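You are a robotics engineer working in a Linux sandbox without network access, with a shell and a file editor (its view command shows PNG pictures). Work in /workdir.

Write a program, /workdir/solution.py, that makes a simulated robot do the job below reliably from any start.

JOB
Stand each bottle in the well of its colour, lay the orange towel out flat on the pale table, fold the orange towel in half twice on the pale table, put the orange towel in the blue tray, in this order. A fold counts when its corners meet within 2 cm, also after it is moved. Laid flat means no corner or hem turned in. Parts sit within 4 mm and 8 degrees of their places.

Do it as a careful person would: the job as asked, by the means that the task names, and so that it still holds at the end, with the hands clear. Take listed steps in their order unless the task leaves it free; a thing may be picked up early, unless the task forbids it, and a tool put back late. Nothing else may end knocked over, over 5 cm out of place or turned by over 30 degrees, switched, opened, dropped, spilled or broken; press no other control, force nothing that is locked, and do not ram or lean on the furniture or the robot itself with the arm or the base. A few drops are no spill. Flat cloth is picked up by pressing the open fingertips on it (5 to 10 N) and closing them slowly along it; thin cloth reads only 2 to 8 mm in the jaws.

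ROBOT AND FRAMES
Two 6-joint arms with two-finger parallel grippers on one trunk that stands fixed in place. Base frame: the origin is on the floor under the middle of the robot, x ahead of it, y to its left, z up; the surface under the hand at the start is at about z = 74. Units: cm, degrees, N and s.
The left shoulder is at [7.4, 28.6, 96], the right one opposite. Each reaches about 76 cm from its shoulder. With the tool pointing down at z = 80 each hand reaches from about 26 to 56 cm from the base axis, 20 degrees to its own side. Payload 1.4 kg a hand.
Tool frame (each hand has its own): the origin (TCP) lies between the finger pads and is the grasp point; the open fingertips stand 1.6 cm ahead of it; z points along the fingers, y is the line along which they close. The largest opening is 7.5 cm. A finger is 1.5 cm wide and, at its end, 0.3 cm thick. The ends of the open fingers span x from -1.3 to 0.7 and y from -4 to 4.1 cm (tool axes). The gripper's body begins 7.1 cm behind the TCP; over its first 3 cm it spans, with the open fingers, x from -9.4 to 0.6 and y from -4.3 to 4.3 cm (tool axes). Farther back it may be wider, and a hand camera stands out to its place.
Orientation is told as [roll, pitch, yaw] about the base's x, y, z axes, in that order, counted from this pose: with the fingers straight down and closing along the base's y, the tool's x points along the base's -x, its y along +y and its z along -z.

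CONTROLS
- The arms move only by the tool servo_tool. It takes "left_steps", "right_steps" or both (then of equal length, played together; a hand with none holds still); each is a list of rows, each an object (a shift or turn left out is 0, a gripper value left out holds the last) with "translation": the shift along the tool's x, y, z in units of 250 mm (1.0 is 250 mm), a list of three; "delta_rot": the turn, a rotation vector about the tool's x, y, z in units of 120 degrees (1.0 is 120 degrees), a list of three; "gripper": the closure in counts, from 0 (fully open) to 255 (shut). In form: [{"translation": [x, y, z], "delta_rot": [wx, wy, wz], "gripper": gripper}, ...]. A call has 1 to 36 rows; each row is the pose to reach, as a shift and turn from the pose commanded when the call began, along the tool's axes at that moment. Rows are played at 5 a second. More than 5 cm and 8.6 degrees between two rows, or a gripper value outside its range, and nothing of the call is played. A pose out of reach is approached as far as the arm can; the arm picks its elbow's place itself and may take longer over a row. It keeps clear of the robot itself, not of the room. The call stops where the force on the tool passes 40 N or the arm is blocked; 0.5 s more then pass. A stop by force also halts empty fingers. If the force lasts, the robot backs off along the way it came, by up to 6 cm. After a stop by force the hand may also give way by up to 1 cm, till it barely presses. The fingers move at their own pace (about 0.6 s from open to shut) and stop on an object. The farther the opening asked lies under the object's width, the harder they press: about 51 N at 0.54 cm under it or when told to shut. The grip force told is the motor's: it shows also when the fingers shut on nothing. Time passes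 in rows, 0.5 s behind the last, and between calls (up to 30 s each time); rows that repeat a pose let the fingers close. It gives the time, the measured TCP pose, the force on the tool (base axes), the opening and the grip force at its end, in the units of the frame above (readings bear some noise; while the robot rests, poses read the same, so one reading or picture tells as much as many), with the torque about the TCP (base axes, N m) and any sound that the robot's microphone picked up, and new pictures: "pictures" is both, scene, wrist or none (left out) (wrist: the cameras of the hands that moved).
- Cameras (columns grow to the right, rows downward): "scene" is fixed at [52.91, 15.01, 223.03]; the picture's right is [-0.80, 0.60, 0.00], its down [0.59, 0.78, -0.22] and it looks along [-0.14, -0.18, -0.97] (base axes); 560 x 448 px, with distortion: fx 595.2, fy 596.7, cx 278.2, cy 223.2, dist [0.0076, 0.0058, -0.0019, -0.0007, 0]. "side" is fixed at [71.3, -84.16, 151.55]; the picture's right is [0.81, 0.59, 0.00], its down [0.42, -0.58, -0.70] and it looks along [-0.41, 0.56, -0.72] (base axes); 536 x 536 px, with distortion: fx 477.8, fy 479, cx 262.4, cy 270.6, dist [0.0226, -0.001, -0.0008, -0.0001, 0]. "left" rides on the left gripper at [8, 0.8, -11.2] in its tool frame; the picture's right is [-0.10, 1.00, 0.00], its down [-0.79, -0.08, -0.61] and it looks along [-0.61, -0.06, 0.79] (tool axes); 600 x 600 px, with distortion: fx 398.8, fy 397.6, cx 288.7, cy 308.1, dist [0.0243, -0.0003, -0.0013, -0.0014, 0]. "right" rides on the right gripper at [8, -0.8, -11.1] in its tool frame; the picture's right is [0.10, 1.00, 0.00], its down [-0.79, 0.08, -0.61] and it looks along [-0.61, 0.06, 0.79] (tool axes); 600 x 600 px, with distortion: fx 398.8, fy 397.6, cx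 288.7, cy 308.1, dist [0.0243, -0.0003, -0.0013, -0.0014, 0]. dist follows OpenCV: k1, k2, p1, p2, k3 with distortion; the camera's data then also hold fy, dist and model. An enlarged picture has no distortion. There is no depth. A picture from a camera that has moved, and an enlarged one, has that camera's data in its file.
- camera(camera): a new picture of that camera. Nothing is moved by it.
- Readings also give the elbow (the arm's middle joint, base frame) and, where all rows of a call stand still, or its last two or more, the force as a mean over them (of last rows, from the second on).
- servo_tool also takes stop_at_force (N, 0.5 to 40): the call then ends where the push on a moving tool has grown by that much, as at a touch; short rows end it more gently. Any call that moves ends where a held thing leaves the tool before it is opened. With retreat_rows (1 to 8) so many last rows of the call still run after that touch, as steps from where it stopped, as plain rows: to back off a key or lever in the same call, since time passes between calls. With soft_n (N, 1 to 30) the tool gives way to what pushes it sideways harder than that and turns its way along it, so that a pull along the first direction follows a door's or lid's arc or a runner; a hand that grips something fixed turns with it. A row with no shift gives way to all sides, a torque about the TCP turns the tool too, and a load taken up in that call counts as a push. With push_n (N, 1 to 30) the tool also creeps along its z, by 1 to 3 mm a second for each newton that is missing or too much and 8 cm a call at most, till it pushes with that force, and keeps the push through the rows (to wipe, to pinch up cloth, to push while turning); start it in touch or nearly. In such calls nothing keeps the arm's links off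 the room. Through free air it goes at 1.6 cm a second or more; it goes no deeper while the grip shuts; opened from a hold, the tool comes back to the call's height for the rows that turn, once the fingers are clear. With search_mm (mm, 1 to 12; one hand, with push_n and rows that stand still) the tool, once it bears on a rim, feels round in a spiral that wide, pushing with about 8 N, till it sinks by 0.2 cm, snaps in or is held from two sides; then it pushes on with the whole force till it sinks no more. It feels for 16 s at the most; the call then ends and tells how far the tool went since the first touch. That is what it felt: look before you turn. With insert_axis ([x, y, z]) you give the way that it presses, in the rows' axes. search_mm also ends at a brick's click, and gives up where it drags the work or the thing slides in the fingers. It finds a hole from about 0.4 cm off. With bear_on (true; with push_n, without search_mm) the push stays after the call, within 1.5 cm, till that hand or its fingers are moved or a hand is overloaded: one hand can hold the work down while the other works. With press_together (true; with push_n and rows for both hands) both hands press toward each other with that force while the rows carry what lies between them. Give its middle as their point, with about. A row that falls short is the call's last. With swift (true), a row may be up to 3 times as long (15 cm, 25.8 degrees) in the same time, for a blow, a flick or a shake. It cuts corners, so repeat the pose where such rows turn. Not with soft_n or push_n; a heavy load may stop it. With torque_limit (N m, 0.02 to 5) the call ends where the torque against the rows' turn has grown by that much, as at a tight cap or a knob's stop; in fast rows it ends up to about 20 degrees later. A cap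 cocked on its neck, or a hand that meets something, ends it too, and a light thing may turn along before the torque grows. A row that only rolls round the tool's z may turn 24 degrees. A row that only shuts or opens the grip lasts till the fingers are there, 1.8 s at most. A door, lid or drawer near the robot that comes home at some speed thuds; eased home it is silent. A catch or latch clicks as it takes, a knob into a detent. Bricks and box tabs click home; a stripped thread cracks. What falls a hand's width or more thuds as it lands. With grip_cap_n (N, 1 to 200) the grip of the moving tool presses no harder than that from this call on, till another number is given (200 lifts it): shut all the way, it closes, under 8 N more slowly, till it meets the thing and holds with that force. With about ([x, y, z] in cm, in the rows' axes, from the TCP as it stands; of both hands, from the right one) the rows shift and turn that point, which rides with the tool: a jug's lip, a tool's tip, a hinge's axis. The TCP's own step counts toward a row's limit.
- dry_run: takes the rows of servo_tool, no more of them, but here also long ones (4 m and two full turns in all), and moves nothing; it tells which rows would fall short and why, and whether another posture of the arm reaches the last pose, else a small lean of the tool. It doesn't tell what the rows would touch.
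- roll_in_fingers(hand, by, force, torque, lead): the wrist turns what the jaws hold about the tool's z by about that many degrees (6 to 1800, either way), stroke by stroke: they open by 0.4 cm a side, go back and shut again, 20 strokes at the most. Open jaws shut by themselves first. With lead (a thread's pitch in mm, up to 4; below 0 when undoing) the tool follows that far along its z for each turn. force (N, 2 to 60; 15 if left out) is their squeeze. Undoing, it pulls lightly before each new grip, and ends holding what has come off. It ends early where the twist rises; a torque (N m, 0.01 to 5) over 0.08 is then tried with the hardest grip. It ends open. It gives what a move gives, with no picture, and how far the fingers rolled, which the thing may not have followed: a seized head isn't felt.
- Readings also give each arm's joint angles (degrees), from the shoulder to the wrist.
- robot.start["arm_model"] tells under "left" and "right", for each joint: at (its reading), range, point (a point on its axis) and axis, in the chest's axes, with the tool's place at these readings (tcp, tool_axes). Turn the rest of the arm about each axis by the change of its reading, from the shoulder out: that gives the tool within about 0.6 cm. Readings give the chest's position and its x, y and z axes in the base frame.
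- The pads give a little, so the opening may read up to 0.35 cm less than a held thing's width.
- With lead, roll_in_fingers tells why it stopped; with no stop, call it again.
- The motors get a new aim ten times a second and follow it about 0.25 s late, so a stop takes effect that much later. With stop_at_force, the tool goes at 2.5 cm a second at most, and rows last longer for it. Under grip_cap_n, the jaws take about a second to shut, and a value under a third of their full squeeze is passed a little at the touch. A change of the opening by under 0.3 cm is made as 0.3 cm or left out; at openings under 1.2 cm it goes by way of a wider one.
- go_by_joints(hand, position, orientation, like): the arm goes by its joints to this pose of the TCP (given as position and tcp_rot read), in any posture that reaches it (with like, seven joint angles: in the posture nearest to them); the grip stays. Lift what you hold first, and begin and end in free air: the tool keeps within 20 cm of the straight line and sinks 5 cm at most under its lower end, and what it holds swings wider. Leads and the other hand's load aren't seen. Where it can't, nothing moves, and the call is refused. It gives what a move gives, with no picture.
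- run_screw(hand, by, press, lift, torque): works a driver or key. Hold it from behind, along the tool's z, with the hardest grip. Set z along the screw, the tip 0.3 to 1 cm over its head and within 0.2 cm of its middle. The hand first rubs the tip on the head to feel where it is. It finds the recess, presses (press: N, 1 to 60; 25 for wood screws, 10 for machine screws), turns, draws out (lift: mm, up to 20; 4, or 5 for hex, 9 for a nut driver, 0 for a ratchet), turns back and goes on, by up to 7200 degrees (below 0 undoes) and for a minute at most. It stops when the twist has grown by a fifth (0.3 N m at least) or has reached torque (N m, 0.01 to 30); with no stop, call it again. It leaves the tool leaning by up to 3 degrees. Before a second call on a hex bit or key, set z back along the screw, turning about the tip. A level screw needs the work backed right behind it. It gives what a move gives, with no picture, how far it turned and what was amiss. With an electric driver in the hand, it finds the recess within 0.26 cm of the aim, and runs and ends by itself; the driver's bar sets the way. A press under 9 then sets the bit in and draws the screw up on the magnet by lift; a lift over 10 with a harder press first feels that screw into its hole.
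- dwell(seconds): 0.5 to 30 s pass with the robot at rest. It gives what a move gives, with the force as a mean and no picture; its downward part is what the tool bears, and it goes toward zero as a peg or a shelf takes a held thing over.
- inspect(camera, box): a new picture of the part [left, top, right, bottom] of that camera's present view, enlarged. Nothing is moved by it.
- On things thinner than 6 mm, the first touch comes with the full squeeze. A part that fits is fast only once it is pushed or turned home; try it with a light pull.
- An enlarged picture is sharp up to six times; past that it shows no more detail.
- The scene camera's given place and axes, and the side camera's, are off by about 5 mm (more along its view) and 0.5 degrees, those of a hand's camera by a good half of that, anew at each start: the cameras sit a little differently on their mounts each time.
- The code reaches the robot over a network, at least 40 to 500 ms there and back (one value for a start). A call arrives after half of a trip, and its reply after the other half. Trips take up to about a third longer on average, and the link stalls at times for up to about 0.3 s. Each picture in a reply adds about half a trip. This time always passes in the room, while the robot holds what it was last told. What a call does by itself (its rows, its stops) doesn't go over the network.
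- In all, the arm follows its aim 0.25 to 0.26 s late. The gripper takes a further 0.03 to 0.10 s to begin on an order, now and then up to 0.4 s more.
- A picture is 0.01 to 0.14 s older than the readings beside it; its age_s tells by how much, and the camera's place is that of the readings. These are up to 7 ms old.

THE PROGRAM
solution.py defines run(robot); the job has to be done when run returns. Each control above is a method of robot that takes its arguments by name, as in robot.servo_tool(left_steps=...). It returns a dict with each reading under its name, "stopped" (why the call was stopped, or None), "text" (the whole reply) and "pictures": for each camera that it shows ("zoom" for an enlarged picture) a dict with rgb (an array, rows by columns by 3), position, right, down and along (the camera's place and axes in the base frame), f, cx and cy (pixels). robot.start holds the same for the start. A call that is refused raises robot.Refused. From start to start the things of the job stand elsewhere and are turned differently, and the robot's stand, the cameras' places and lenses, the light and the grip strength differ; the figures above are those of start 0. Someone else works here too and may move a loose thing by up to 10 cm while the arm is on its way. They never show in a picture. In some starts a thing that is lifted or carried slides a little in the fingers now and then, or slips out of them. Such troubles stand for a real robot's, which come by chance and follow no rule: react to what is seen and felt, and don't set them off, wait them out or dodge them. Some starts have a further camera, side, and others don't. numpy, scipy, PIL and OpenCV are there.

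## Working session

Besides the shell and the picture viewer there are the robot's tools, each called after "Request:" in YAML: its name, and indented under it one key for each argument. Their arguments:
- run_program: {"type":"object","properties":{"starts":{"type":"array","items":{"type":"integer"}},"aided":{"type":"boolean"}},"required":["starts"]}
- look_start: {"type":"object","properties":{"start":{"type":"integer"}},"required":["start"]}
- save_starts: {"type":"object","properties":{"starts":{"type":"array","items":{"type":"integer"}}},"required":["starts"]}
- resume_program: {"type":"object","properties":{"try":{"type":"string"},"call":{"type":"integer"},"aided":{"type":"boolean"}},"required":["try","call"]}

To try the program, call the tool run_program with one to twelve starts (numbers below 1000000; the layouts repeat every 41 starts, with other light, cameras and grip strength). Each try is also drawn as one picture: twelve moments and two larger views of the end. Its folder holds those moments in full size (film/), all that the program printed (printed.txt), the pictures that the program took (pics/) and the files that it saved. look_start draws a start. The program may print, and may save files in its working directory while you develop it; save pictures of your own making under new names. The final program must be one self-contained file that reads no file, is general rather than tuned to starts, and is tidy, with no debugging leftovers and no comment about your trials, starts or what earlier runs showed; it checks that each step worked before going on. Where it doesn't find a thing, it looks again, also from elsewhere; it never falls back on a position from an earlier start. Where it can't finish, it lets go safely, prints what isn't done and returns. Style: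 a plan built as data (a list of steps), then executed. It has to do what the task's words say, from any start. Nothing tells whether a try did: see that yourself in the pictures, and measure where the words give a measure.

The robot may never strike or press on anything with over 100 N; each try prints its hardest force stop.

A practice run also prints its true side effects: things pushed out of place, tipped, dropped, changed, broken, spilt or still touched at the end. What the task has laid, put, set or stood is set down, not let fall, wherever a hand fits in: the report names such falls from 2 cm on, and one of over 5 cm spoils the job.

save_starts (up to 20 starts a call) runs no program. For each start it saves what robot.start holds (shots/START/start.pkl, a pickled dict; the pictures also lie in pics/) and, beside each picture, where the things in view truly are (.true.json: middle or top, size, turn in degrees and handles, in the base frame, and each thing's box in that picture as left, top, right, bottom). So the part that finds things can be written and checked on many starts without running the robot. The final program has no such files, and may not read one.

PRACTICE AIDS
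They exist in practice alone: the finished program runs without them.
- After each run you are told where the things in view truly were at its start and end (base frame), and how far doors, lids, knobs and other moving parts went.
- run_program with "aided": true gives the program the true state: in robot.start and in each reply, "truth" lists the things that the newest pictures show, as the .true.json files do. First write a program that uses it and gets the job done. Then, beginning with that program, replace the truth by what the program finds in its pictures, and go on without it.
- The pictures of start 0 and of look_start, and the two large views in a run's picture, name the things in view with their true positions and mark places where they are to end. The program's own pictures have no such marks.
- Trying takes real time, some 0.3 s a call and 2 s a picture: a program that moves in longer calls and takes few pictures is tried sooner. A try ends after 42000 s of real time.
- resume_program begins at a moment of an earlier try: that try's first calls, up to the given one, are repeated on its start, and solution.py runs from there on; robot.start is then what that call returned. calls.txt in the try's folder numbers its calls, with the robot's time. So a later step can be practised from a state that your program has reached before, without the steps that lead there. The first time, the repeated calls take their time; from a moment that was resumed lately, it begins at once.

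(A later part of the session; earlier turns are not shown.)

```bash
cd /workdir && for s in 1 10 11 13 4 5 6 7; do echo == $s; grep -E "CYCLE|layers|TROUBLE" runs/079_start$s/log.txt | cut -c1-160; done; cat src/var.py
```

```text
== 1
[94 209s] layers [0.35, 0.39] [array([ 4.18, -2.71,  0.74]), array([4.28, 2.76, 0.67])]
[112 246s] layers [0.49, 0.68] [array([ 4.46, -2.65,  1.42]), array([4.45, 2.59, 1.24])]
[122 262s] CYCLE hem 0.34 -1.0 -4.41 [ 0.12  0.25 -0.96]
[127 276s] layers 1.2 [ 5.39 -3.7   3.53]
[141 302s] CYCLE Nhem 0.5 1.0 -93.67 [-0.13  0.21 -0.97]
[147 318s] layers 0.9 [5.6  3.   3.37]
[160 344s] CYCLE hemJ 0.0 -1.0 96.42 [ 0.26  0.03 -0.97]
[165 359s] layers 0.85 [ 3.94 -3.5   3.8 ]
[178 386s] CYCLE diag 0.0 -1.0 120.71 [ 0.22  0.13 -0.97]
[183 403s] layers 1.51 [ 3.99 -2.04  4.13]
== 10
[102 222s] layers [0.29, 0.41] [array([ 4.22, -2.49,  0.88]), array([4.23, 2.58, 0.7 ])]
[120 258s] layers [0.49, 0.67] [array([ 4.51, -2.51,  1.45]), array([4.36, 2.49, 1.16])]
[130 273s] CYCLE diag 0.92 -1.0 32.96 [ 0.19  0.43 -0.88]
[135 286s] layers 0.81 [ 3.99 -2.71  3.52]
[149 312s] CYCLE hem 0.17 -1.0 83.8 [ 0.27  0.07 -0.96]
[154 326s] layers 1.13 [ 5.69 -3.6   3.98]
[167 351s] CYCLE flip 1.51 1.0 -90.85 [-0.13  0.4  -0.9 ]
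[173 365s] layers 0.67 [4.   1.66 3.18]
== 11
[94 201s] layers [0.41, 0.38] [array([ 4.12, -2.7 ,  0.57]), array([4.31, 2.91, 0.57])]
[112 237s] layers [0.49, 0.78] [array([ 4.51, -2.92,  1.29]), array([4.38, 2.87, 1.19])]
[122 253s] CYCLE hemJ 0.77 -1.0 2.27 [ 0.19  0.27 -0.94]
[127 266s] layers 0.9 [ 4.05 -3.72  3.63]
[142 293s] CYCLE N 0.82 1.0 -92.79 [-0.12  0.31 -0.94]
[147 306s] layers 0.96 [ 5.36 -0.89  3.51]
[160 332s] CYCLE diagU 6.91 1.0 67.97 [ 0.09 -0.46 -0.88]
[162 339s] TROUBLE out of reach
[169 348s] CYCLE hem35 inf 1.0 100.4 [ 0.64 -0.3  -0.71]
[169 348s] TROUBLE out of reach
[174 352s] CYCLE hem 1.39 1.0 -62.86 [ 0.09  0.38 -0.92]
[180 369s] layers 0.38 [2.54 4.34 3.16]
[193 394s] CYCLE Ndiag 2.07 1.0 49.12 [ 0.28  0.53 -0.8 ]
[199 409s] layers 0.67 [3.53 1.6  3.59]
== 13
[93 193s] layers [0.39, 0.42] [array([ 4.24, -2.54,  0.94]), array([4.19, 2.78, 0.69])]
[111 229s] layers [0.69, 0.9] [array([ 4.41, -2.51,  1.49]), array([4.41, 2.61, 1.24])]
[121 244s] CYCLE hem35 1.82 -1.0 -1.77 [ 0.19  0.57 -0.8 ]
[126 258s] layers 0.78 [ 3.8  -3.41  2.78]
[140 284s] CYCLE hem 0.0 -1.0 86.68 [ 0.26 -0.01 -0.97]
[145 298s] layers 0.75 [ 5.35 -3.63  3.55]
== 4
[94 191s] layers [0.44, 0.41] [array([ 4.25, -2.42,  0.84]), array([4.11, 2.46, 0.62])]
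[112 227s] layers [0.65, 0.48] [array([ 4.42, -2.75,  1.41]), array([4.38, 2.43, 1.11])]
[122 242s] CYCLE diagU 0.64 -1.0 34.01 [ 0.1   0.38 -0.92]
[127 256s] layers 0.88 [ 4.3  -2.45  3.36]
[141 282s] CYCLE N 0.81 1.0 73.96 [-0.05  0.33 -0.94]
[146 296s] layers 1.05 [ 5.78 -0.45  3.57]
[159 322s] CYCLE hem 1.61 1.0 -56.38 [ 0.05  0.39 -0.92]
[164 335s] layers 0.61 [5.43 3.87 3.73]
== 5
[109 245s] layers [0.64, 0.56] [array([ 4.29, -2.62,  0.96]), array([4.27, 2.55, 0.8 ])]
[127 285s] layers [0.48, 0.88] [array([ 4.14, -2.39,  1.45]), array([4.44, 2.53, 1.24])]
[137 302s] CYCLE hem 0.55 -1.0 3.67 [ 0.28  0.28 -0.92]
[142 316s] layers 1.2 [ 5.97 -3.67  3.57]
[156 344s] CYCLE diag 0.06 -1.0 -42.68 [ 0.1   0.26 -0.96]
[161 358s] layers 0.88 [ 3.69 -1.84  3.6 ]
[175 385s] CYCLE Nhem 0.54 1.0 -100.49 [-0.1   0.23 -0.97]
[180 400s] layers 0.8 [5.43 2.79 3.29]
[193 428s] CYCLE hemJ 0.0 -1.0 104.05 [ 0.25  0.06 -0.97]
[198 443s] layers 0.64 [ 3.75 -3.47  3.91]
== 6
[140 292s] layers [0.6, 0.32] [array([ 4.35, -2.53,  0.59]), array([4.33, 2.7 , 0.73])]
[158 328s] layers [0.56, 0.44] [array([ 4.65, -2.55,  1.14]), array([4.24, 2.56, 1.24])]
[168 343s] CYCLE side inf -1.0 -120.34 [ 0.02  0.55 -0.84]
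[168 343s] TROUBLE out of reach
[173 348s] CYCLE hem 3.66 -1.0 -5.17 [ 0.12  0.25 -0.96]
[178 359s] layers 1.18 [ 5.57 -3.41  3.34]
[192 383s] CYCLE N 1.45 1.0 81.33 [-0.06  0.51 -0.86]
[197 397s] layers 1.0 [ 5.72 -0.75  3.99]
[210 421s] CYCLE hemJ inf -1.0 63.42 [ 0.02 -0.55 -0.84]
[210 421s] TROUBLE out of reach
[215 426s] CYCLE diag 2.09 -1.0 -65.87 [ 0.04  0.55 -0.84]
[220 437s] layers 0.9 [ 3.44 -1.66  3.53]
[233 461s] CYCLE flip 0.92 1.0 69.55 [ 0.01  0.43 -0.9 ]
[238 473s] layers 0.7 [4.67 2.41 3.63]
== 7
[93 208s] layers [0.62, 0.38] [array([ 4.31, -2.58,  0.86]), array([4.27, 2.79, 0.74])]
[111 245s] layers [0.61, 0.62] [array([ 4.3 , -2.72,  1.25]), array([4.4 , 2.49, 1.26])]
[121 261s] CYCLE midJ 1.27 -1.0 -1.14 [ 0.01  0.26 -0.97]
[126 274s] layers 0.86 [4.22 0.28 3.22]
[140 302s] CYCLE Nhem 1.45 1.0 -88.83 [-0.15  0.4  -0.9 ]
[146 316s] layers 0.79 [5.6  2.67 2.88]
[159 342s] CYCLE hem 0.06 -1.0 -80.55 [ 0.26  0.04 -0.97]
[165 355s] layers 0.76 [ 2.36 -3.38  4.04]
[178 381s] CYCLE diagU 0.76 1.0 42.11 [ 0.02 -0.33 -0.94]
[183 395s] layers 0.43 [3.49 1.96 3.42]
[196 423s] CYCLE hem35 0.35 1.0 139.76 [ 0.24  0.55 -0.8 ]
[199 433s] TROUBLE stopped in row 3 (right hand): the force on the tool passed its limit at 98 N (the readings are from after the stop); the commanded pose is n
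[206 444s] CYCLE flip 0.12 -1.0 36.97 [ 0.08 -0.11 -0.99]
[211 458s] layers 0.38 [ 4.18 -2.89  3.32]

VAR={(26.2, 7.4, 99.5): {'order': ['hem', 'Nhem', 'hemJ', 'diag', 'N', 'midJ', 'side', 'flip']}, (28.9, 42.1, 97.3): {'order': ['hemJ', 'N', 'diagU', 'hem35', 'hem', 'Ndiag', 'mid', 'flip']}, (28.6, 42.4, 97.2): {'order': ['diag', 'Ndiag', 'hem', 'hemJ', 'side', 'spine', 'flip']}, (28.4, 42.8, 101.0): {'order': ['hem35', 'hem', 'N', 'diagU', 'hemJ', 'flip']}, (27.2, 3.2, 97.4): {'order': ['diagU', 'hemJ', 'Nhem', 'side', 'hem35', 'midJ', 'diag', 'flip']}, (28.4, 42.7, 97.2): {'order': ['hem', 'diag', 'Nhem', 'hemJ', 'flip']}, (25.4, 47.2, 97.5): {'order': ['side', 'hem', 'N', 'hemJ', 'diag', 'flip']}, (31.1, 12.1, 97.4): {'order': ['midJ', 'Nhem', 'hem', 'diagU', 'hem35', 'flip']}, (27.4, 0.1, 97.3): {'order': ['hemJ', 'diag', 'Ndiag', 'side', 'hem', 'flip']}, (26.9, 4.8, 100.1): {'order': ['diag', 'hem', 'flip']}, (29.1, 41.7, 97.2): {'order': ['hem', 'hemJ', 'flip']}, (28.7, 42.7, 97.2): {'order': ['diagU', 'N', 'hem', 'flip']}}
_run3=run
def run(robot):
    TUNE.update(min(VAR.items(),key=lambda kv:norm(np.array(kv[0])-robot.start['left_position']))[1]);dbg('VARIANT',TUNE)
    for n,k in (('FIRST_FOLD','1'),('SECOND_FOLD','2')): globals()[n]=globals()[n]._replace(**{a[:-1]:v for a,v in TUNE.items() if a[-1]==k})
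    _run3(robot)
```

```bash
cd /workdir && sed -n 430,655p src/p8_towel.py
```

```text
        yaws, span = lift_edge(rig, room, lane, edge)
        lay_out = draw_out if room.laid is shake_out else shake_out
    else:
        yaws, span = take_short_edge(rig, room, lane)
        lay_out = shake_out
    room.laid, room.tries["edge"] = lay_out, 0
    lay_out(rig, room, lane, yaws, span)
    dbg("LAID", lay_out.__name__)  #dbg
    survey_towel(rig, room)


def lies_flat(room):
    sharp = [corner for corner in find_corners(room.towel) if corner.flaw < 8]
    return (len(sharp) == 4 and has_size(room, WHOLE_WIDTH, WHOLE_LENGTH, 1.5)
            and area_within(room.top.points) > 0.98 * area_within(room.towel.points))


# ---------------------------------------------------------------- folding and putting away

# Both folds go across the towel's length. A fold across the first one would leave the inner layers
# too long by the way round its crease, and so push their corners apart.
WHOLE_WIDTH, WHOLE_LENGTH = (27.8, 31.6), (43.5, 46.2)
HALF_LENGTH, QUARTER_LENGTH = (20.0, 23.8), (8.8, 13.4)
FOLD_TOLERANCE = 2.0

# A fold lifts so many layers, with pinches (depth, opening, tilt) that are set in from the sides.
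# The hands rise to the places (ahead, height) of lift, then follow arc to where the far edge is,
# and end short of it and to its left. They draw the edge between them taut by so much.
Fold = namedtuple("Fold", "layers pinch inset lift arc short aside taut")
FIRST_FOLD = Fold(1, (4.2, 6.2, 3.0), 2.7, [(0, 9), (-3.5, 20)],
                  [(-18, 16), (-9, 13.5), (-3, 6.5)], (-0.1, 0.8), -0.3, 0.5)
SECOND_FOLD = Fold(2, (4.4, 6.7, 8.0), 2.7, [(1.5, 5), (4, 7)],
                   [(-6.5, 8), (-3.5, 6.5), (-1.5, 4.3)], (0.5, 0.4), 0.2, 0.3)
SHARES = np.linspace(0, 1, 7)
TUNE = dict(depth=5.6, opening=7.4, tilt=15, way=[(14.5, 32), (14.5, 26), (9.5, 22)], last=-9.0, dabs=())


def plan_slide(rig, obstacles, frames, twist, spots):
    """The cost and the hands' ways for sliding the towel through frames by two spots on it."""
    yaw, lean, later = combinations(range(-180, 180, 15), *[range(-36, 37, 12)] * 2)[..., None]
    R = attitude(yaw + SHARES * twist, lean + SHARES * (later - lean))
    ways = {hand: tip_pose(frames.p + frames.R @ spot, R) for hand, spot in zip(HANDS, spots)}
    return best_pair(ways, {
        hand: (np.hypot(lean, later)[:, 0] / 30) ** 2
        + awkwardness(rig, hand, way, obstacles, 6.0).max(1)
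        + awkwardness(rig, hand, aloft(chosen(way, np.s_[:, 0])), obstacles, 6.0)
        for hand, way in ways.items()})


def slide_towel(rig, room, now, place, facing, holds):
    """Press open fingers on the towel at one of these holds (ahead, aside), and slide it into the lane.

    If need be, it is turned only a part of the way.
    """
    obstacles, plans, height = room.obstacles(), [], max(room.layers, 2) * LAYER
    lane = plan_lane(obstacles)[1]
    path = np.outer(np.minimum(2 * SHARES, 1), placed(lane, [place, 0, 0]) - now.p)
    for part, (ahead, aside) in itertools.product((1, 0.5), holds):
        twist = part * wrapped(bearing(lane.R[:, 0]) + facing - bearing(now.R[:, 0]))
        frames = Pose(now.p + path, turn("z", SHARES * twist) @ now.R)
        plans.append(plan_slide(rig, obstacles, frames, twist, [[ahead, aside, height], [ahead, -aside, height]]))
        dbg("slide", ahead, aside, twist, plans[-1][0], {h: (yaw_of(w.R)[[0, -1]], w.R[[0, -1], 2, 0]) for h, w in plans[-1][1].items()})  #dbg
        if plans[-1][0] < 4:
            break
    cost, ways = min(plans, key=lambda plan: plan[0])
    if np.isinf(cost):
        raise Trouble("the towel cannot be slid from where it lies")
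    hover(rig, {hand: chosen(way, 0) for hand, way in ways.items()}, obstacles, 6.0)
    rig.travel({hand: [chosen(way, 0)] for hand, way in ways.items()}, speed=8, loaded=True)
    rig.travel({hand: [chosen(way, k) for k in (0, 0, 0, *range(len(way.p)))]
                for hand, way in ways.items()}, speed=5, push_n=2)
    rig.move({hand: [shifted(arm.aim, 2.5 * UP)] for hand, arm in rig.arms.items()})
    survey_towel(rig, room)


def edge_pinches(fold, corners):
    """The pinches at the towel's near corners, and the motion that takes each to the fold's end."""
    near, (depth, opening, tilt), pinches, then = edge_between(*corners[:2]), fold.pinch, {}, {}
    for (hand, side), corner in zip(HANDS.items(), corners):
        anchor = corner + near.R @ [depth, -side * fold.inset, fold.layers * LAYER]
        pinches[hand] = Pinch(anchor, bearing(near.R[:, 0]), opening, tilt)
        end = Pose(anchor + near.R @ [8 + 13 / fold.layers, 0, 2], near.R @ turn("y", -10 - 10 * side))
        then[hand] = joined(end, inverted(Pose(anchor, near.R)))
    return pinches, then


def fold_over(rig, room, fold):
    """Lay the towel's near edge on its far one.

    The hands turn about the line between them only, or the edge would go slack and ruck up.
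    """
    sheet, obstacles, height = fit_sheet(room.towel), room.obstacles(), fold.layers * LAYER
    near, (pinches, then) = edge_between(*sheet.corners[:2]), edge_pinches(fold, sheet.corners)
    poses, pinned = take_corners(rig, room, sheet.corners, pinches, then, 1.5)
    dbg("layers", [a.opening for a in rig.arms.values()], [(pinned[h] - c) @ near.R for h, c in zip(HANDS, sheet.corners)])  #dbg
    if min(arm.opening for arm in rig.arms.values()) < 0.3 * (fold.layers - 1):
        raise Trouble("a layer of the towel was left behind")
    held = edge_between(*(arm.tip for arm in rig.arms.values()))
    span = norm((pinned["left"] - pinned["right"])[:2]) + fold.taut

    def arc(line, places):
        return [({hand: Pose(placed(line, [ahead, side * span / 2, rise]), line.R @ held.R.T @ poses[hand].R)
                  for hand, side in HANDS.items()}, 5) for ahead, rise in places]

    carry(rig, arc(held, fold.lift), obstacles, 0.03, speed=12)
    view = rig.look(placed(near, rectangle(30, 38) + [26 / fold.layers, 0, 0]))
    far = find_far_edge(find_towel(view, partial(behind_arms, rig), height), near, sheet.sides[2] + 0.3)
    dbg("far edge", far.p, local(edge_between(*sheet.corners[[3, 2]]), far.p), bearing(far.R[:, 0]) - bearing(sheet.corners[3] - sheet.corners[2]) + 90)  #dbg
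    dbg_side(rig, 18)  #dbg
    end = edge_between(*(
        placed(far, (pinned[hand] - corner) @ near.R * [-1, 1, 0] + [-short, side * sheet.sides[0] / 2 + fold.aside, 0])
        for (hand, side), corner, short in zip(HANDS.items(), sheet.corners, fold.short)))
    carry(rig, arc(end, fold.arc), obstacles, 0.03, speed=10)
    carry(rig, arc(end, [(0, 0.8 + 2 * height)]), obstacles, 0.03, speed=5)
    dbg_hold(rig, True)  #dbg
    room.layers = 2 * fold.layers
    room.under = placed(far, np.outer([1, -1], [0, sheet.sides[2] / 2 + 0.15, 0]))
    let_go(rig, dict.fromkeys(HANDS, far.R[:, 0]), obstacles, (2.2, 3.3))
    survey_towel(rig, room)


def measure_fold(room):
    """Tell from a fresh fold's top layer, and from the far corners that it covered, how well they meet."""
    pose = fit_sheet(room.towel).pose
    top, widest = corner_reach(room.top.points, pose), corner_reach(room.towel.points, pose, 2.6)
    under, room.under = np.minimum(corner_reach(room.under, pose), widest), None
    covered = room.stack[:room.layers // 2]
    room.stack = np.r_[covered - covered.max(0), [(top - under)[:2] - [-0.2, 0.15]]]
    room.gap = norm(room.stack[:, None] - room.stack).max()
    dbg("MEASURED", room.layers // 2, *(room.stack[1:] - room.stack[0]).reshape(-1, 2), room.gap)  #dbg


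def corners_meet(room):
    """Whether the last fold measured well, and no layer has slid out since.

    Each time that the towel had to be unfolded again, a little more is let pass.
    """
    pose, limit = fit_sheet(room.towel).pose, FOLD_TOLERANCE + 0.1 * (room.tries["unfolding"] - 2)
    bared = norm(corner_reach(room.towel.points, pose, 2.6) - corner_reach(room.top.points, pose))
    return room.gap < limit and bared.max() < limit + 0.4


def lies_in_reach(rig, room, fold):
    """Whether the towel lies well for a fold; with each attempt, less is asked."""
    pinches, then = edge_pinches(fold, fit_sheet(room.towel).corners)
    room.tries[fold.layers] += 1
    dbg("in reach", fold.layers, plan_pinches(rig, pinches, room.obstacles(), 1.5, then, play=5)[0])  #dbg
    return plan_pinches(rig, pinches, room.obstacles(), 1.5, then, play=5)[0] < 12 * room.tries[fold.layers]


def fold_towel(fold, rig, room):
    """Fold the towel, or first slide it to where the hands have the room for that."""
    if lies_in_reach(rig, room, fold):
        fold_over(rig, room, fold)
    else:
        slide_towel(rig, room, fit_sheet(room.towel).pose, 23, 0, [(ahead / fold.layers, 10) for ahead in (10, 7, 4)])


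def has_size(room, across, ahead, ragged=2.4):
    """Whether the towel is a neat rectangle whose sides are within these bounds."""
    sheet = fit_sheet(room.towel)
    least, most = np.transpose(2 * [across, ahead])
    return sheet.ragged < ragged and np.all((least < sheet.sides) & (sheet.sides < most))


def is_halved(room):
    return has_size(room, WHOLE_WIDTH, HALF_LENGTH) and corners_meet(room)


def is_quartered(room):
    return ((has_size(room, WHOLE_WIDTH, QUARTER_LENGTH) or has_size(room, QUARTER_LENGTH, WHOLE_WIDTH))
            and corners_meet(room))


def is_stowed(room):
    return room.in_tray() == 1 and is_quartered(room)


def plan_end_pinch(rig, room):
    """The cost, the frame, the pinch and the pose for taking the folded towel by its handier end."""
    sheet, later, plans = fit_sheet(room.towel), Pose(placed(room.tray, [-5, 0, 8]), room.tray.R), []
    for k in np.argsort(sheet.sides)[:2]:
        end = edge_between(sheet.corners[k], sheet.corners[(k + 1) % 4])
        pinch = Pinch(placed(end, [TUNE["depth"], 0, 3.3 * LAYER]), bearing(end.R[:, 0]), TUNE["opening"], TUNE["tilt"])
        cost, poses = plan_pinches(rig, {"right": pinch}, room.obstacles(), 2,
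                                   {"right": joined(later, inverted(end))})
        dbg("end", end.p, cost, yaw_of(poses["right"].R), poses["right"].R[:, 2])  #dbg
        plans.append((cost, end, pinch, poses["right"]))
    return min(plans, key=lambda plan: plan[0])


def put_in_tray(rig, room):
    """Lift the folded towel by all the layers of one end, and lay it along the tray toward the robot."""
    hand, obstacles = "right", room.obstacles()
    cost, end, pinch, pose = plan_end_pinch(rig, room)
    room.tries["end"] += 1
    if cost > 10 * room.tries["end"]:
        slide_towel(rig, room, fit_sheet(room.towel).pose, 21, -40, [(0, 11), (0, 9)])
        return
    hover(rig, {hand: pose}, obstacles, pinch.opening)
    confirm_towel(rig, room, hand, end.p + 3 * UP)
    pinch_cloth(rig, {hand: pinch}, {hand: pose})
    dbg("layers", rig.arms[hand].opening, local(end, rig.arms[hand].tip))  #dbg
    dbg_hold(rig, True)  #dbg

    def along(line, places):
        return [({hand: Pose(placed(line, [ahead, 0, height]), line.R @ end.R.T @ pose.R)}, 15)
                for ahead, height in places]

    carry(rig, along(end, [(7.5, 11), (13, 21), (19, 32)]), obstacles, speed=10)
    dbg_hold(rig, True)  #dbg
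    for _ in range(3):
        tray, obstacles = room.tray, room.obstacles(but=["tray"]) + tray_walls(room.tray)
        carry(rig, along(tray, TUNE["way"][:1]), obstacles, speed=12, rest=4)
        survey_tray(rig, room)
        if norm(room.tray.p - tray.p) < 2:
            break
    dbg_side(rig, 18)  #dbg
    last = TUNE["last"]
    carry(rig, along(room.tray, TUNE["way"][1:]), obstacles, speed=5)
    dbg_side(rig, 18)  #dbg
    carry(rig, along(room.tray, [(last + 7.5, 14), (last + 2.8, 5), (last + 1.5, 2.8), (last, 2.6)]), obstacles, speed=6)
    dbg_hold(rig, True)  #dbg
    let_go(rig, {hand: -room.tray.R[:, 0]}, obstacles, TUNE["dabs"])
    survey_towel(rig, room)
    dbg("IN TRAY", room.in_tray(), local(room.tray, room.towel.points).min(0), local(room.tray, room.towel.points).max(0))  #dbg
```

```bash
cd /workdir && cat src/p7_cloth.py && cat src/p9_job.py
```

```text
# ---------------------------------------------------------------- handling cloth

EMPTY_JAWS = 0.03
SPLAY = 36.0
TILTS = combinations(*[range(-105, 106, 15)] * 3).T
TILTS = TILTS[norm(TILTS) <= 106]
PLATE_BERTH = OWN_BODY[0]._replace(rounding=1.5)

# One finger pins the cloth at the anchor. The other starts outside it, lower by the tilt, and
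# sweeps along the bearing inward. Without drift, both sweep toward each other.
Pinch = namedtuple("Pinch", "anchor inward opening tilt drift", defaults=[1])


def best_pair(poses, costs):
    """The least cost for one or both hands, and the pose or row of poses that each takes for it."""
    if len(poses) == 1:
        (hand, total), = costs.items()
        return total.min(), {hand: chosen(poses[hand], total.argmin())}
    few = {hand: np.argsort(costs[hand])[:90] for hand in HANDS}
    (left, radii), (right, _) = (arm_balls(hand, chosen(poses[hand], few[hand]), HAND_ROOM)
                                 for hand in HANDS)
    gap = norm(left[:, None, ..., :7, None, :] - right[..., None, :7, :]) - radii[:7, None] - radii[:7]
    total = (costs["left"][few["left"], None] + costs["right"][few["right"]]
             + tightness(gap.reshape(*gap.shape[:2], -1).min(-1)))
    picks = np.unravel_index(total.argmin(), total.shape)
    return total.min(), {hand: chosen(poses[hand], few[hand][k]) for hand, k in zip(HANDS, picks)}


def to_inner_finger(pinch, R):
    return R[..., 1] * np.sign(R[..., 1] @ heading(pinch.inward))[..., None]


def closed_to(pinch, pose, width):
    """The pose at which jaws that have closed to this width keep to the anchor and to the table."""
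    drift = pinch.drift * (pinch.opening - width) / 2
    return shifted(pose, drift * to_inner_finger(pinch, pose.R) * [1, 1, -1])


def plan_pinches(rig, pinches, obstacles, freedom, then=None, yaws=(90, -90), leans=range(-30, 43, 6),
                 play=20):
    """The cost and the hands' poses for their pinches.

    freedom tells how far the jaws may turn. then gives each hand a motion that is to follow, and
    play how far they may turn during that.
    """
    off, flip, lean = combinations(freedom * np.arange(-2, 3) / 1.5, yaws, leans)
    poses, costs, obstacles = {}, {}, obstacles + [PLATE_BERTH]
    for hand, pinch in pinches.items():
        R = (attitude(pinch.inward + flip + off, 0, -np.sign(flip) * pinch.tilt)
             @ turn_by(np.outer(lean, [0, -1, 0])))
        tips = pinch.anchor - pinch.opening / 2 * to_inner_finger(pinch, R)
        # A leaning finger stands on one corner of its end.
        tips += 0.5 * R[..., 0] * np.clip(3 * R[:, 2:, 0], -1, 1)
        poses[hand] = low = tip_pose(tips, R)
        other = rig.arms[opposite(hand)].aim if len(pinches) == 1 else None
        costs[hand] = (off / freedom) ** 2 + (lean / 25) ** 2 + sum(
            awkwardness(rig, hand, pose, obstacles, opening, other) / 2.5 for pose, opening in (
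                (aloft(low), pinch.opening), (shifted(low, 7 * UP), pinch.opening),
                (low, pinch.opening), (closed_to(pinch, low, 1.0), 1.0)))
        if then:
            later = awkwardness(rig, hand, joined(then[hand], low), obstacles)
            change = np.hypot(np.subtract.outer(off + flip, off + flip), np.subtract.outer(lean, lean))
            costs[hand] += np.minimum((later + (change / play) ** 2).min(1), 30)
    return best_pair(poses, costs)


def hover(rig, poses, obstacles, opening):
    """Bring open hands a little over their poses, from above."""
    approach(rig, {hand: aloft(pose) for hand, pose in poses.items()}, obstacles, opening=opening)
    rig.travel({hand: [shifted(pose, z * UP) for z in (7, 5)] for hand, pose in poses.items()})


def gather(rig, hand, pinch, pose):
    """Press open fingertips on the cloth, and close them along it."""
    widths = np.r_[[pinch.opening] * 4, np.arange(pinch.opening, 1.2, -0.5), 0]
    # Rows in which a hand stands still would each wait for the fingers.
    way = {hand: [shifted(closed_to(pinch, pose, width), 0.12 * (1 - k % 2) * pose.R[:, 0])
                  for k, width in enumerate(widths)]}
    pressing = {"push_n": 6, "insert_axis": (-UP @ pose.R).tolist()}
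    stopped = rig.move(way, opening=widths, **pressing)
    if stopped and rig.arms[hand].opening > pinch.opening - 1:
        stopped = rig.move(way, opening=widths, loaded=True)
    if stopped:
        rig.set_jaws([hand], 0.0, **pressing)


def pinch_cloth(rig, pinches, poses):
    """Pinch cloth up from above; gives where each hand's inner finger came down on it."""
    rig.travel({hand: [shifted(pose, z * UP) for z in (2.5, 1, 0)] for hand, pose in poses.items()},
               loaded=True)
    pinned = {hand: pinches[hand].anchor + rig.arms[hand].pose.p - pose.p for hand, pose in poses.items()}
    for hand, pose in poses.items():
        gather(rig, hand, pinches[hand], pose)
    dbg("dragged", [rig.arms[h].tip - pinned[h] for h in poses])  #dbg
    rig.travel({hand: [Pose(rig.arms[hand].pose.p + 3.5 * UP, pose.R)]
                for hand, pose in poses.items()}, speed=8)
    check_hold(rig, poses)
    return pinned


def holding(rig):
    return [hand for hand, arm in rig.arms.items() if EMPTY_JAWS < arm.opening < 3]


def check_hold(rig, hands):
    for hand in hands:
        if hand not in holding(rig):
            raise Trouble(f"the {hand} hand holds no cloth")


def pursue(rig, ways, **options):
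    """Lead hands through their waypoints, going on where a pose between two of them falls short."""
    hand = next(iter(ways))
    for _ in range(4):
        path = stacked([rig.arms[hand].aim] + ways[hand]).p
        stopped = rig.move(ways, **options)
        if stopped != OUT_OF_REACH:
            break
        away = norm(path - rig.arms[hand].pose.p)
        passed = np.argmin(away[:-1] + away[1:] - norm(np.diff(path, axis=0)))
        ways = {name: way[passed:] for name, way in ways.items()}
    return stopped


def carry(rig, stations, obstacles, pitching=0.5, **options):
    """Lead held cloth through stations.

    A station is ({hand: the fingertip's place with the tool's axes}, how far these may turn).
    pitching is what a turn about the line between the hands costs, as against other turns.
    """
    poses = {hand: arm.aim for hand, arm in rig.arms.items()}
    ways, obstacles = {hand: [] for hand in stations[0][0]}, obstacles + [PLATE_BERTH]
    for tips, freedom in stations:
        between = unit(tips["left"].p - tips["right"].p) if len(tips) > 1 else np.zeros(3)
        tilts = TILTS @ turn("z", -bearing(between))
        turned = (norm(tilts) ** 2 + (pitching - 1) * (tilts @ between) ** 2) / freedom ** 2
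        choices, costs = {}, {}
        for hand, tip in tips.items():
            choices[hand] = tip_pose(tip.p, turn_by(tilts) @ tip.R)
            motion = norm(inverse(hand, choices[hand]) - inverse(hand, poses[hand]))
            other = None if len(tips) > 1 else poses[opposite(hand)]
            costs[hand] = (turned + (motion / 120) ** 2
                           + awkwardness(rig, hand, choices[hand], obstacles, other=other))
        cost, best = best_pair(choices, costs)
        dbg("  carry", [(h[0], tips[h].p, turn_vector(best[h].R @ tips[h].R.T).round()) for h in tips], cost)  #dbg
        if np.isinf(cost):
            raise Trouble("the cloth cannot be carried there")
        poses.update(best)
        for hand in tips:
            ways[hand].append(best[hand])
    stopped = pursue(rig, ways, loaded=len(ways) > 1, **options)
    if stopped and (stopped == OUT_OF_REACH or "stop_at_force" not in options):
        raise Trouble(stopped)
    check_hold(rig, ways)


def station(yaws, line, ahead, height, span, splay, freedom, lean=0.0):
    """Hands over a line on the table; splay turns their jaws toward the corners' diagonals.

    ahead, height, splay and lean are for both hands alike, or pairs for the left and the right one.
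    """
    rows = np.transpose(np.broadcast_arrays(ahead, [span / 2, -span / 2], height, splay, lean))
    return {hand: Pose(placed(line, row[:3]),
                       line.R @ turn("y", -row[4]) @ attitude(yaws[hand] + HANDS[hand] * row[3]))
            for hand, row in zip(HANDS, rows) if hand in yaws}, freedom


def paired(hand, own, other):
    """A hand's own value and the other hand's, as a pair for the left and the right one."""
    return (own, other) if hand == "left" else (other, own)


def yaw_to_cloth(pinch, pose):
    return 90 * np.sign(wrapped(yaw_of(pose.R) - pinch.inward))


def let_go(rig, outward, obstacles, dabs=()):
    """Open the jaws with the inner fingers at rest, and leave each the way that its hem points.

    On their way these fingers dab the hem down, at the given distances.
    """
    aims, widths = {hand: rig.arms[hand].aim for hand in outward}, np.arange(1.5, 5.6)

    def leg(hand, width, along, rise):
        aim = aims[hand]
        drift = aim.R[:, 1] * np.sign(aim.R[:, 1] @ outward[hand])
        pose = shifted(aim, drift * (width - 0.5) / 2 + along * outward[hand] + rise * UP)
        lowest = placed(pose, FINGERTIP)[2] - abs(drift[2]) * width / 2
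        return shifted(pose, max(TABLE_Z + 0.9 - lowest, 0) * UP)

    def room_along(hand, way):
        return min(clearance(hand, stacked(way), obstacles + [PLATE_BERTH], widths[-1]).min(), 0.3)

    rig.move({hand: [leg(hand, w, 0, 0) for w in widths] for hand in aims}, opening=widths, loaded=True)
    # A hem that is to be dabbed at its very end is first left free to spring open.
    path = [(0, 2.2), (dabs[0] - 1, 1)] if dabs and dabs[0] > 1 else []
    path += [(at + 0.2 * k, rise) for at in dabs for k, rise in enumerate((0.2, -1.1, -1.1, 0.3))]
    path += [(dabs[-1] + 1, 2), (dabs[-1] + 1.2, 4)] if dabs else [(0.6, 0.3), (1, 2), (1.5, 4)]
    rig.move({hand: max(([leg(hand, widths[-1], share * along, rise) for along, rise in path]
                         for share in (1, 0.5, 0)), key=partial(room_along, hand)) for hand in aims},
             speed=8, loaded=True)
    raise_hands(rig, obstacles, outward)


# ---------------------------------------------------------------- the job

# act makes one attempt and looks at its outcome, and done judges that outcome. After a mishap,
# recover puts down what the hands hold and looks afresh. needs is the step whose outcome this one
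# builds on, and after are steps that go before it but that it can do without.
Step = namedtuple("Step", "name act done recover attempts needs after", defaults=[None, ()])


def recover_bottles(rig, room):
    if not holds_bottle(rig, room):
        room.held = None
        rig.set_jaws(HANDS, 3.9, grip_cap_n=200)
    survey_bench(rig, room)
    if room.held:
        park_bottle(rig, room)


def recover_towel(rig, room):
    """Lay down whatever cloth the hands still hold, and look at it afresh."""
    tips = {hand: rig.arms[hand].tip for hand in holding(rig)}
    top = max((tip[2] for tip in tips.values()), default=TABLE_Z)
    tips = {hand: tip for hand, tip in tips.items() if tip[2] > top - 12}
    with contextlib.suppress(Trouble):
        for hand in set(HANDS) - set(tips):
            rig.set_jaws([hand], 5.0, rest=2)
            raise_hands(rig, room.obstacles(), [hand])
            if top > TABLE_Z + 24:
                make_way(rig, hand, room.obstacles())
        if tips:
            way = placed(plan_lane(room.obstacles())[1], [30, 0, 0]) - np.mean(list(tips.values()), 0)
            way *= top > TABLE_Z + 24
            carry(rig, [({hand: Pose(at_height(tip + along * way, tip[2] + down * (TABLE_Z + 3.5 - tip[2])),
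                                     rig.arms[hand].aim.R) for hand, tip in tips.items()}, 40)
                        for along, down in ((0.7, 0.3), (1, 1))], room.obstacles(but=["tray"]), speed=12)
    rig.set_jaws(HANDS, 5.0)
    survey_towel(rig, room)


def build_plan():
    """The steps of the job, in their order."""
    ready = Step("calibrate the arms and the cameras", calibrate, lambda room: room.calibrated,
                 lambda rig, room: raise_hands(rig, []), 3)
    bench = Step("find the bottles' holder", survey_bench, lambda room: room.holder,
                 recover_bottles, 3, ready)
    bottles = Step("stand each bottle in its well", seat_next_bottle, all_seated,
                   recover_bottles, 30, bench)
    found = Step("find the towel and the tray", survey_towel, lambda room: room.towel and room.tray,
                 recover_towel, 3, bench)
    roomy = Step("make room for the towel", make_room,
                 lambda room: room.in_tray() > 0.4 or spare_room(room) > 3.6, recover_towel, 3)
    flat = Step("lay the towel out flat", flatten_towel, lies_flat, recover_towel, 30,
                found, [bottles, roomy])
    halved = Step("fold the towel in half", partial(fold_towel, FIRST_FOLD), is_halved,
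                  recover_towel, 16, flat, [bottles])
    quartered = Step("fold the towel in half again", partial(fold_towel, SECOND_FOLD), is_quartered,
                     recover_towel, 12, halved)
    stowed = Step("put the towel in the tray", put_in_tray, is_stowed, recover_towel, 8,
                  quartered, [bottles])
    tidy = Step("put the tray back", lambda rig, room: push_tray(rig, room, -room.tray_shift),
                lambda room: abs(room.tray_shift) < 2, recover_towel, 3)
    neat = Step("have the corners meet within 2 cm", None, lambda room: room.gap <= FOLD_TOLERANCE, None, 0)
    return [ready, bench, bottles, found, flat, halved, quartered, stowed, tidy, neat]


def carry_out(rig, room, step):
    """Attempt a step until it is done, making good the steps that go before it if need be."""
    while not step.done(room):
        if room.tries[step.name] >= step.attempts or step.needs and not carry_out(rig, room, step.needs):
            return False
        for earlier in step.after:
            carry_out(rig, room, earlier)
        room.tries[step.name] += 1
        dbg("STEP", step.name, room.tries[step.name]); dbg_cap(60 if "flat" in step.name else 200)  #dbg
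        for action in (step.act, step.recover, step.recover, step.recover):
            try:
                action(rig, room)
                break
            except (Trouble, ValueError, cv2.error) as trouble:
                print(f"{step.name}: {trouble}")
                dbg("TROUBLE", trouble, "" if isinstance(trouble, Trouble) else traceback.format_exc())  #dbg
    return True


def run(robot):
    rig, room, undone = Rig(robot), Room(), []
    for step in build_plan():
        if step.needs in undone or not carry_out(rig, room, step):
            undone.append(step)
    print("Not done: " + "; ".join(step.name for step in undone) if undone else "The job is done.")
```

```bash
cd /workdir && cat dev/s2.py && cat src/dbg.py && for s in 1 10 5 6 4 11 7 13; do echo "== $s: $(ls runs/079_start$s/pics | grep png | tail -n +1 | awk -F_ '$1>=118 && $1<=195' | tr '\n' ' ' | sed 's/.png//g' | cut -c1-420)"; done
```

```text
#!/usr/bin/env python3
# s2.py cols size run:first:last ... [-- names]
import sys;sys.path.insert(0,'/workdir/dev')
from s import *
a=sys.argv[3:];names=a[a.index('--')+1:] if '--' in a else [];a=a[:a.index('--')] if '--' in a else a
I=[(r.split('start')[1]+':%d%s'%(n,k[0]),im) for r,f,l in (x.split(':') for x in a) for n,im,k in items(r,int(f),int(l),names)]
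montage([i[1] for i in I],int(sys.argv[1]),'/workdir/viz/a.jpg',[i[0] for i in I],int(sys.argv[2]));print(len(I))

# ---- development only
import pickle, traceback, sys, time
np.set_printoptions(precision=2, suppress=True, linewidth=220)
_LOG = open('log.txt', 'w', buffering=1)
_S = dict(n=0, t=0, truth={}, views=0, last=None)
def _f(x): return round(float(x), 2) if isinstance(x, (float, np.floating)) else x
def dbg(*a): print('[%d %.0fs]' % (_S['n'], _S['t']), *map(_f, a), file=_LOG)
def dbg_move(rig, hand, goal, reply, options):
    arm = rig.arms[hand]
    dbg('   mv', hand[0], 'tip', arm.tip, 'err', arm.read.p - goal.p, norm(turn_vector(goal.R.T @ arm.read.R)), 'F', arm.force, 'w', arm.opening, options or '', reply['stopped'] or '',
        [l for l in reply['text'].split('\n') if not l.startswith(('left_', 'right_', 'chest', 'time', 'left joints', 'right joints', 'stopped in'))] or '')
def dbg_view(rig, view, name):
    _S['views'] += 1
    view.id = _S['n']
    with open('views.pkl', 'ab') as f:
        pickle.dump(dict(n=_S['n'], name=name, jpg=cv2.imencode('.jpg', view.rgb, [1, 97, cv2.IMWRITE_JPEG_SAMPLING_FACTOR, cv2.IMWRITE_JPEG_SAMPLING_FACTOR_444])[1], K=view.K, pose=tuple(view.pose), balance=view.balance, truth=dict(_S['truth']),
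                         tools={h: tuple(a.pose) for h, a in rig.arms.items()}, openings={h: a.opening for h, a in rig.arms.items()}), f)
def dbg_img(name, rgb): cv2.imwrite('d%03d_%s.jpg' % (_S['n'], name), np.ascontiguousarray(rgb[..., ::-1]))
def truth(name): return _S['truth'].get(name)
def _take_truth(reply):
    for t in reply.get('truth') or []: _S['truth'][t['name']] = t
_call = Rig.call
def _logged(self, control, **k):
    _S['n'] += 1
    reply = _call(self, control, **k)
    _S['t'] = reply.get('time', _S['t']); _S['last'] = reply
    _take_truth(reply)
    return reply
Rig.call = _logged
def save_cal(rig):
    pickle.dump(dict(errors={h: a.errors for h, a in rig.arms.items()}, scene=tuple(rig.scene.pose), balance=rig.balance), open('cal.pkl', 'wb'))
def dbg_bottle(view, mask, pose, room):
    im = view.rgb.copy(); im[morph(mask, cv2.MORPH_GRADIENT, 1) & mask] = (0, 255, 255)
    cv2.polylines(im, [cv2.convexHull(np.round(view.pixel(placed(pose, BOTTLE))).astype(np.int32))], True, (255, 0, 255), 1)
    for w in WELLS: cv2.polylines(im, [np.round(np.clip(view.pixel(placed(room.holder.pose, w + circle(2.125))), -9000, 9000)).astype(np.int32)], True, (0, 0, 0), 1)
    dbg_img('b', im)

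def _true_towel():
    t = truth('orange towel')
    if not t: return ''
    c = np.array(t['own_corners'])
    return ('TRUE', c.ravel(), 'top', t['top_z'], 'open', t['lies_open'], 'gaps03,12,01,23', np.array([norm((c[a] - c[b])[:2]) for a, b in ((0, 3), (1, 2), (0, 1), (2, 3))]))
def dbg_towel(room):
    s = fit_sheet(room.towel)
    dbg('TOWEL area', area_within(room.towel.points), 'at', s.pose.p[:2], bearing(s.pose.R[:, 0]), 'sides', s.sides, 'ragged', s.ragged, 'flaws', [round(c.flaw, 1).item() for c in find_corners(room.towel)])
    dbg('     ', *_true_towel())
    if room.top is not None:
        H = fit_sheet(room.towel).pose; dbg('TOP', area_within(room.top.points) / area_within(room.towel.points), *(corner_reach(room.towel.points, H, 2.6) - corner_reach(room.top.points, H)), room.layers, room.gap)
PICS = False
def dbg_side(rig, r=24):
    if not PICS or _S.get('side') is False: return
    try:
        if 'side' not in _S: _S['side'] = rig.call('camera', camera='side')['pictures']['side']
        p = np.mean([rig.arms[h].tip for h in holding(rig) or HANDS], axis=0); p[2] = (p[2] + 74) / 2
        v = View.of(_S['side']); px = v.pixel(p + circle(r)); c = px.mean(0); s = max(np.ptp(px, axis=0).max() / 2, 45)
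        c = np.clip(c, s, np.array(v.rgb.shape[1::-1]) - s)
        dbg_img('side', rig.call('inspect', camera='side', box=[int(c[0] - s), int(c[1] - s), int(c[0] + s), int(c[1] + s)])['pictures']['zoom']['rgb'])
        dbg('     ', *_true_towel())
    except Trouble: _S['side'] = False
def dbg_hold(rig, side=False):
    if not PICS: return
    for h in holding(rig): rig.hand_view(h)
    if side: dbg_side(rig, 18)
    else: dbg('     ', *_true_towel())
CAP = 900
class Capped(Exception): pass
def dbg_cap(more=0):
    if _S['t'] > CAP + more: raise Capped
_run, _calibrate = run, calibrate
def calibrate(rig, room): _calibrate(rig, room); save_cal(rig)
def run(robot):
    _take_truth(robot.start)
    try: _run(robot)
    except Capped: print('capped')
def dbg_lowest(view, mask, ray):
    im = view.rgb.copy(); im[morph(mask, cv2.MORPH_GRADIENT, 1) & mask] = (0, 255, 255)
    cv2.circle(im, tuple(int(v) for v in view.pixel(view.pose.p + 20 * ray)), 9, (255, 0, 255), 2)
    dbg_img('low', im[::-1, ::-1])
== 1: 121_zoom 130_scene 131_zoom 134_left 135_right 142_zoom 150_scene 151_zoom 158_right 161_side 162_zoom 166_zoom 171_scene 172_zoom 179_right 183_zoom 186_zoom 192_scene 193_zoom 
== 10: 119_scene 120_zoom 123_left 124_right 131_zoom 140_scene 141_zoom 144_left 145_right 152_zoom 160_scene 161_zoom 167_right 171_side 172_zoom 175_zoom 181_scene 182_zoom 188_right 192_zoom 195_zoom 
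== 5: 127_scene 128_zoom 131_left 132_right 139_zoom 147_scene 148_zoom 151_left 152_right 159_zoom 167_scene 168_zoom 174_right 178_side 179_zoom 182_zoom 188_scene 189_zoom 195_right 
== 6: 120_scene 121_zoom 124_left 125_right 141_scene 142_zoom 145_left 146_right 161_scene 162_zoom 165_left 166_right 173_zoom 181_scene 182_zoom 185_left 186_right 193_zoom 
== 4: 120_zoom 129_scene 130_zoom 133_left 134_right 141_zoom 149_scene 150_zoom 157_right 160_side 161_zoom 165_zoom 170_scene 171_zoom 177_right 181_zoom 184_zoom 190_scene 191_zoom 
== 11: 122_zoom 131_scene 132_zoom 135_left 136_right 143_zoom 151_scene 152_zoom 158_right 162_side 163_zoom 168_zoom 173_scene 174_zoom 180_right 184_zoom 187_zoom 193_scene 194_zoom 
== 7: 120_zoom 129_scene 130_zoom 133_left 134_right 141_zoom 149_scene 150_zoom 156_right 160_side 161_zoom 164_zoom 170_scene 171_zoom 178_right 182_zoom 185_zoom 191_scene 192_zoom 
== 13: 119_zoom 128_scene 129_zoom 132_left 133_right 140_zoom 148_scene 149_zoom 156_right 159_side 160_zoom 164_zoom 169_scene 170_zoom 176_right 180_zoom 183_zoom 189_scene 190_zoom 
```

```bash
cd /workdir && ls runs/079_start1/*.jpg | tr '\n' ' '; python3 dev/s2.py 4 480 079_start1:121:140 079_start10:129:148 079_start5:136:155 079_start6:167:191
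```

```text
runs/079_start1/d037_low.jpg runs/079_start1/d039_low.jpg runs/079_start1/d132_side.jpg runs/079_start1/d135_side.jpg runs/079_start1/d151_side.jpg runs/079_start1/d154_side.jpg runs/079_start1/d169_side.jpg runs/079_start1/d172_side.jpg runs/079_start1/d187_side.jpg runs/079_start1/d191_side.jpg 17
```

View /workdir/viz/a.jpg

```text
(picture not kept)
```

```bash
cd /workdir; python3 - <<'E'
import pickle
d='/workdir/runs/079_start1/views.pkl'
with open(d,'rb') as f:
    while True:
        try: v=pickle.load(f)
        except EOFError: break
        if v['n'] in (121,140) : print(v['n'],v['truth']['orange towel']); 
print(v['truth']['blue tray'])
E
```

```text
121 {'name': 'orange towel', 'centre': [49.5, -14.0, 75.1], 'corners': [[43.1, -28.5, 74.5], [54.2, -29.2, 74.3], [56.5, 0.1, 74.3], [44.9, 1.1, 76.1]], 'top_z': 77.4, 'own_corners': [[54.2, -29.2, 75.1], [56.8, -0.4, 75.8], [56.5, 0.1, 74.3], [54.2, -29.2, 74.3]], 'lies_open': 0.29}
140 {'name': 'orange towel', 'centre': [36.8, -12.8, 75.2], 'corners': [[22.0, -7.7, 75.5], [22.7, -20.0, 74.3], [51.0, -18.1, 76.0], [51.6, -5.7, 75.7]], 'top_z': 76.9, 'own_corners': [[22.8, -19.8, 74.9], [51.0, -18.1, 76.0], [50.7, -17.8, 74.3], [22.7, -20.0, 74.3]], 'lies_open': 0.28}
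{'name': 'blue tray', 'centre': [41.8, -51.8, 75.7], 'size': [24.0, 33.0, 3.5], 'yaw': -81.0, 'tilt': 0, 'foot_top_z': [74.0, 77.5]}
```

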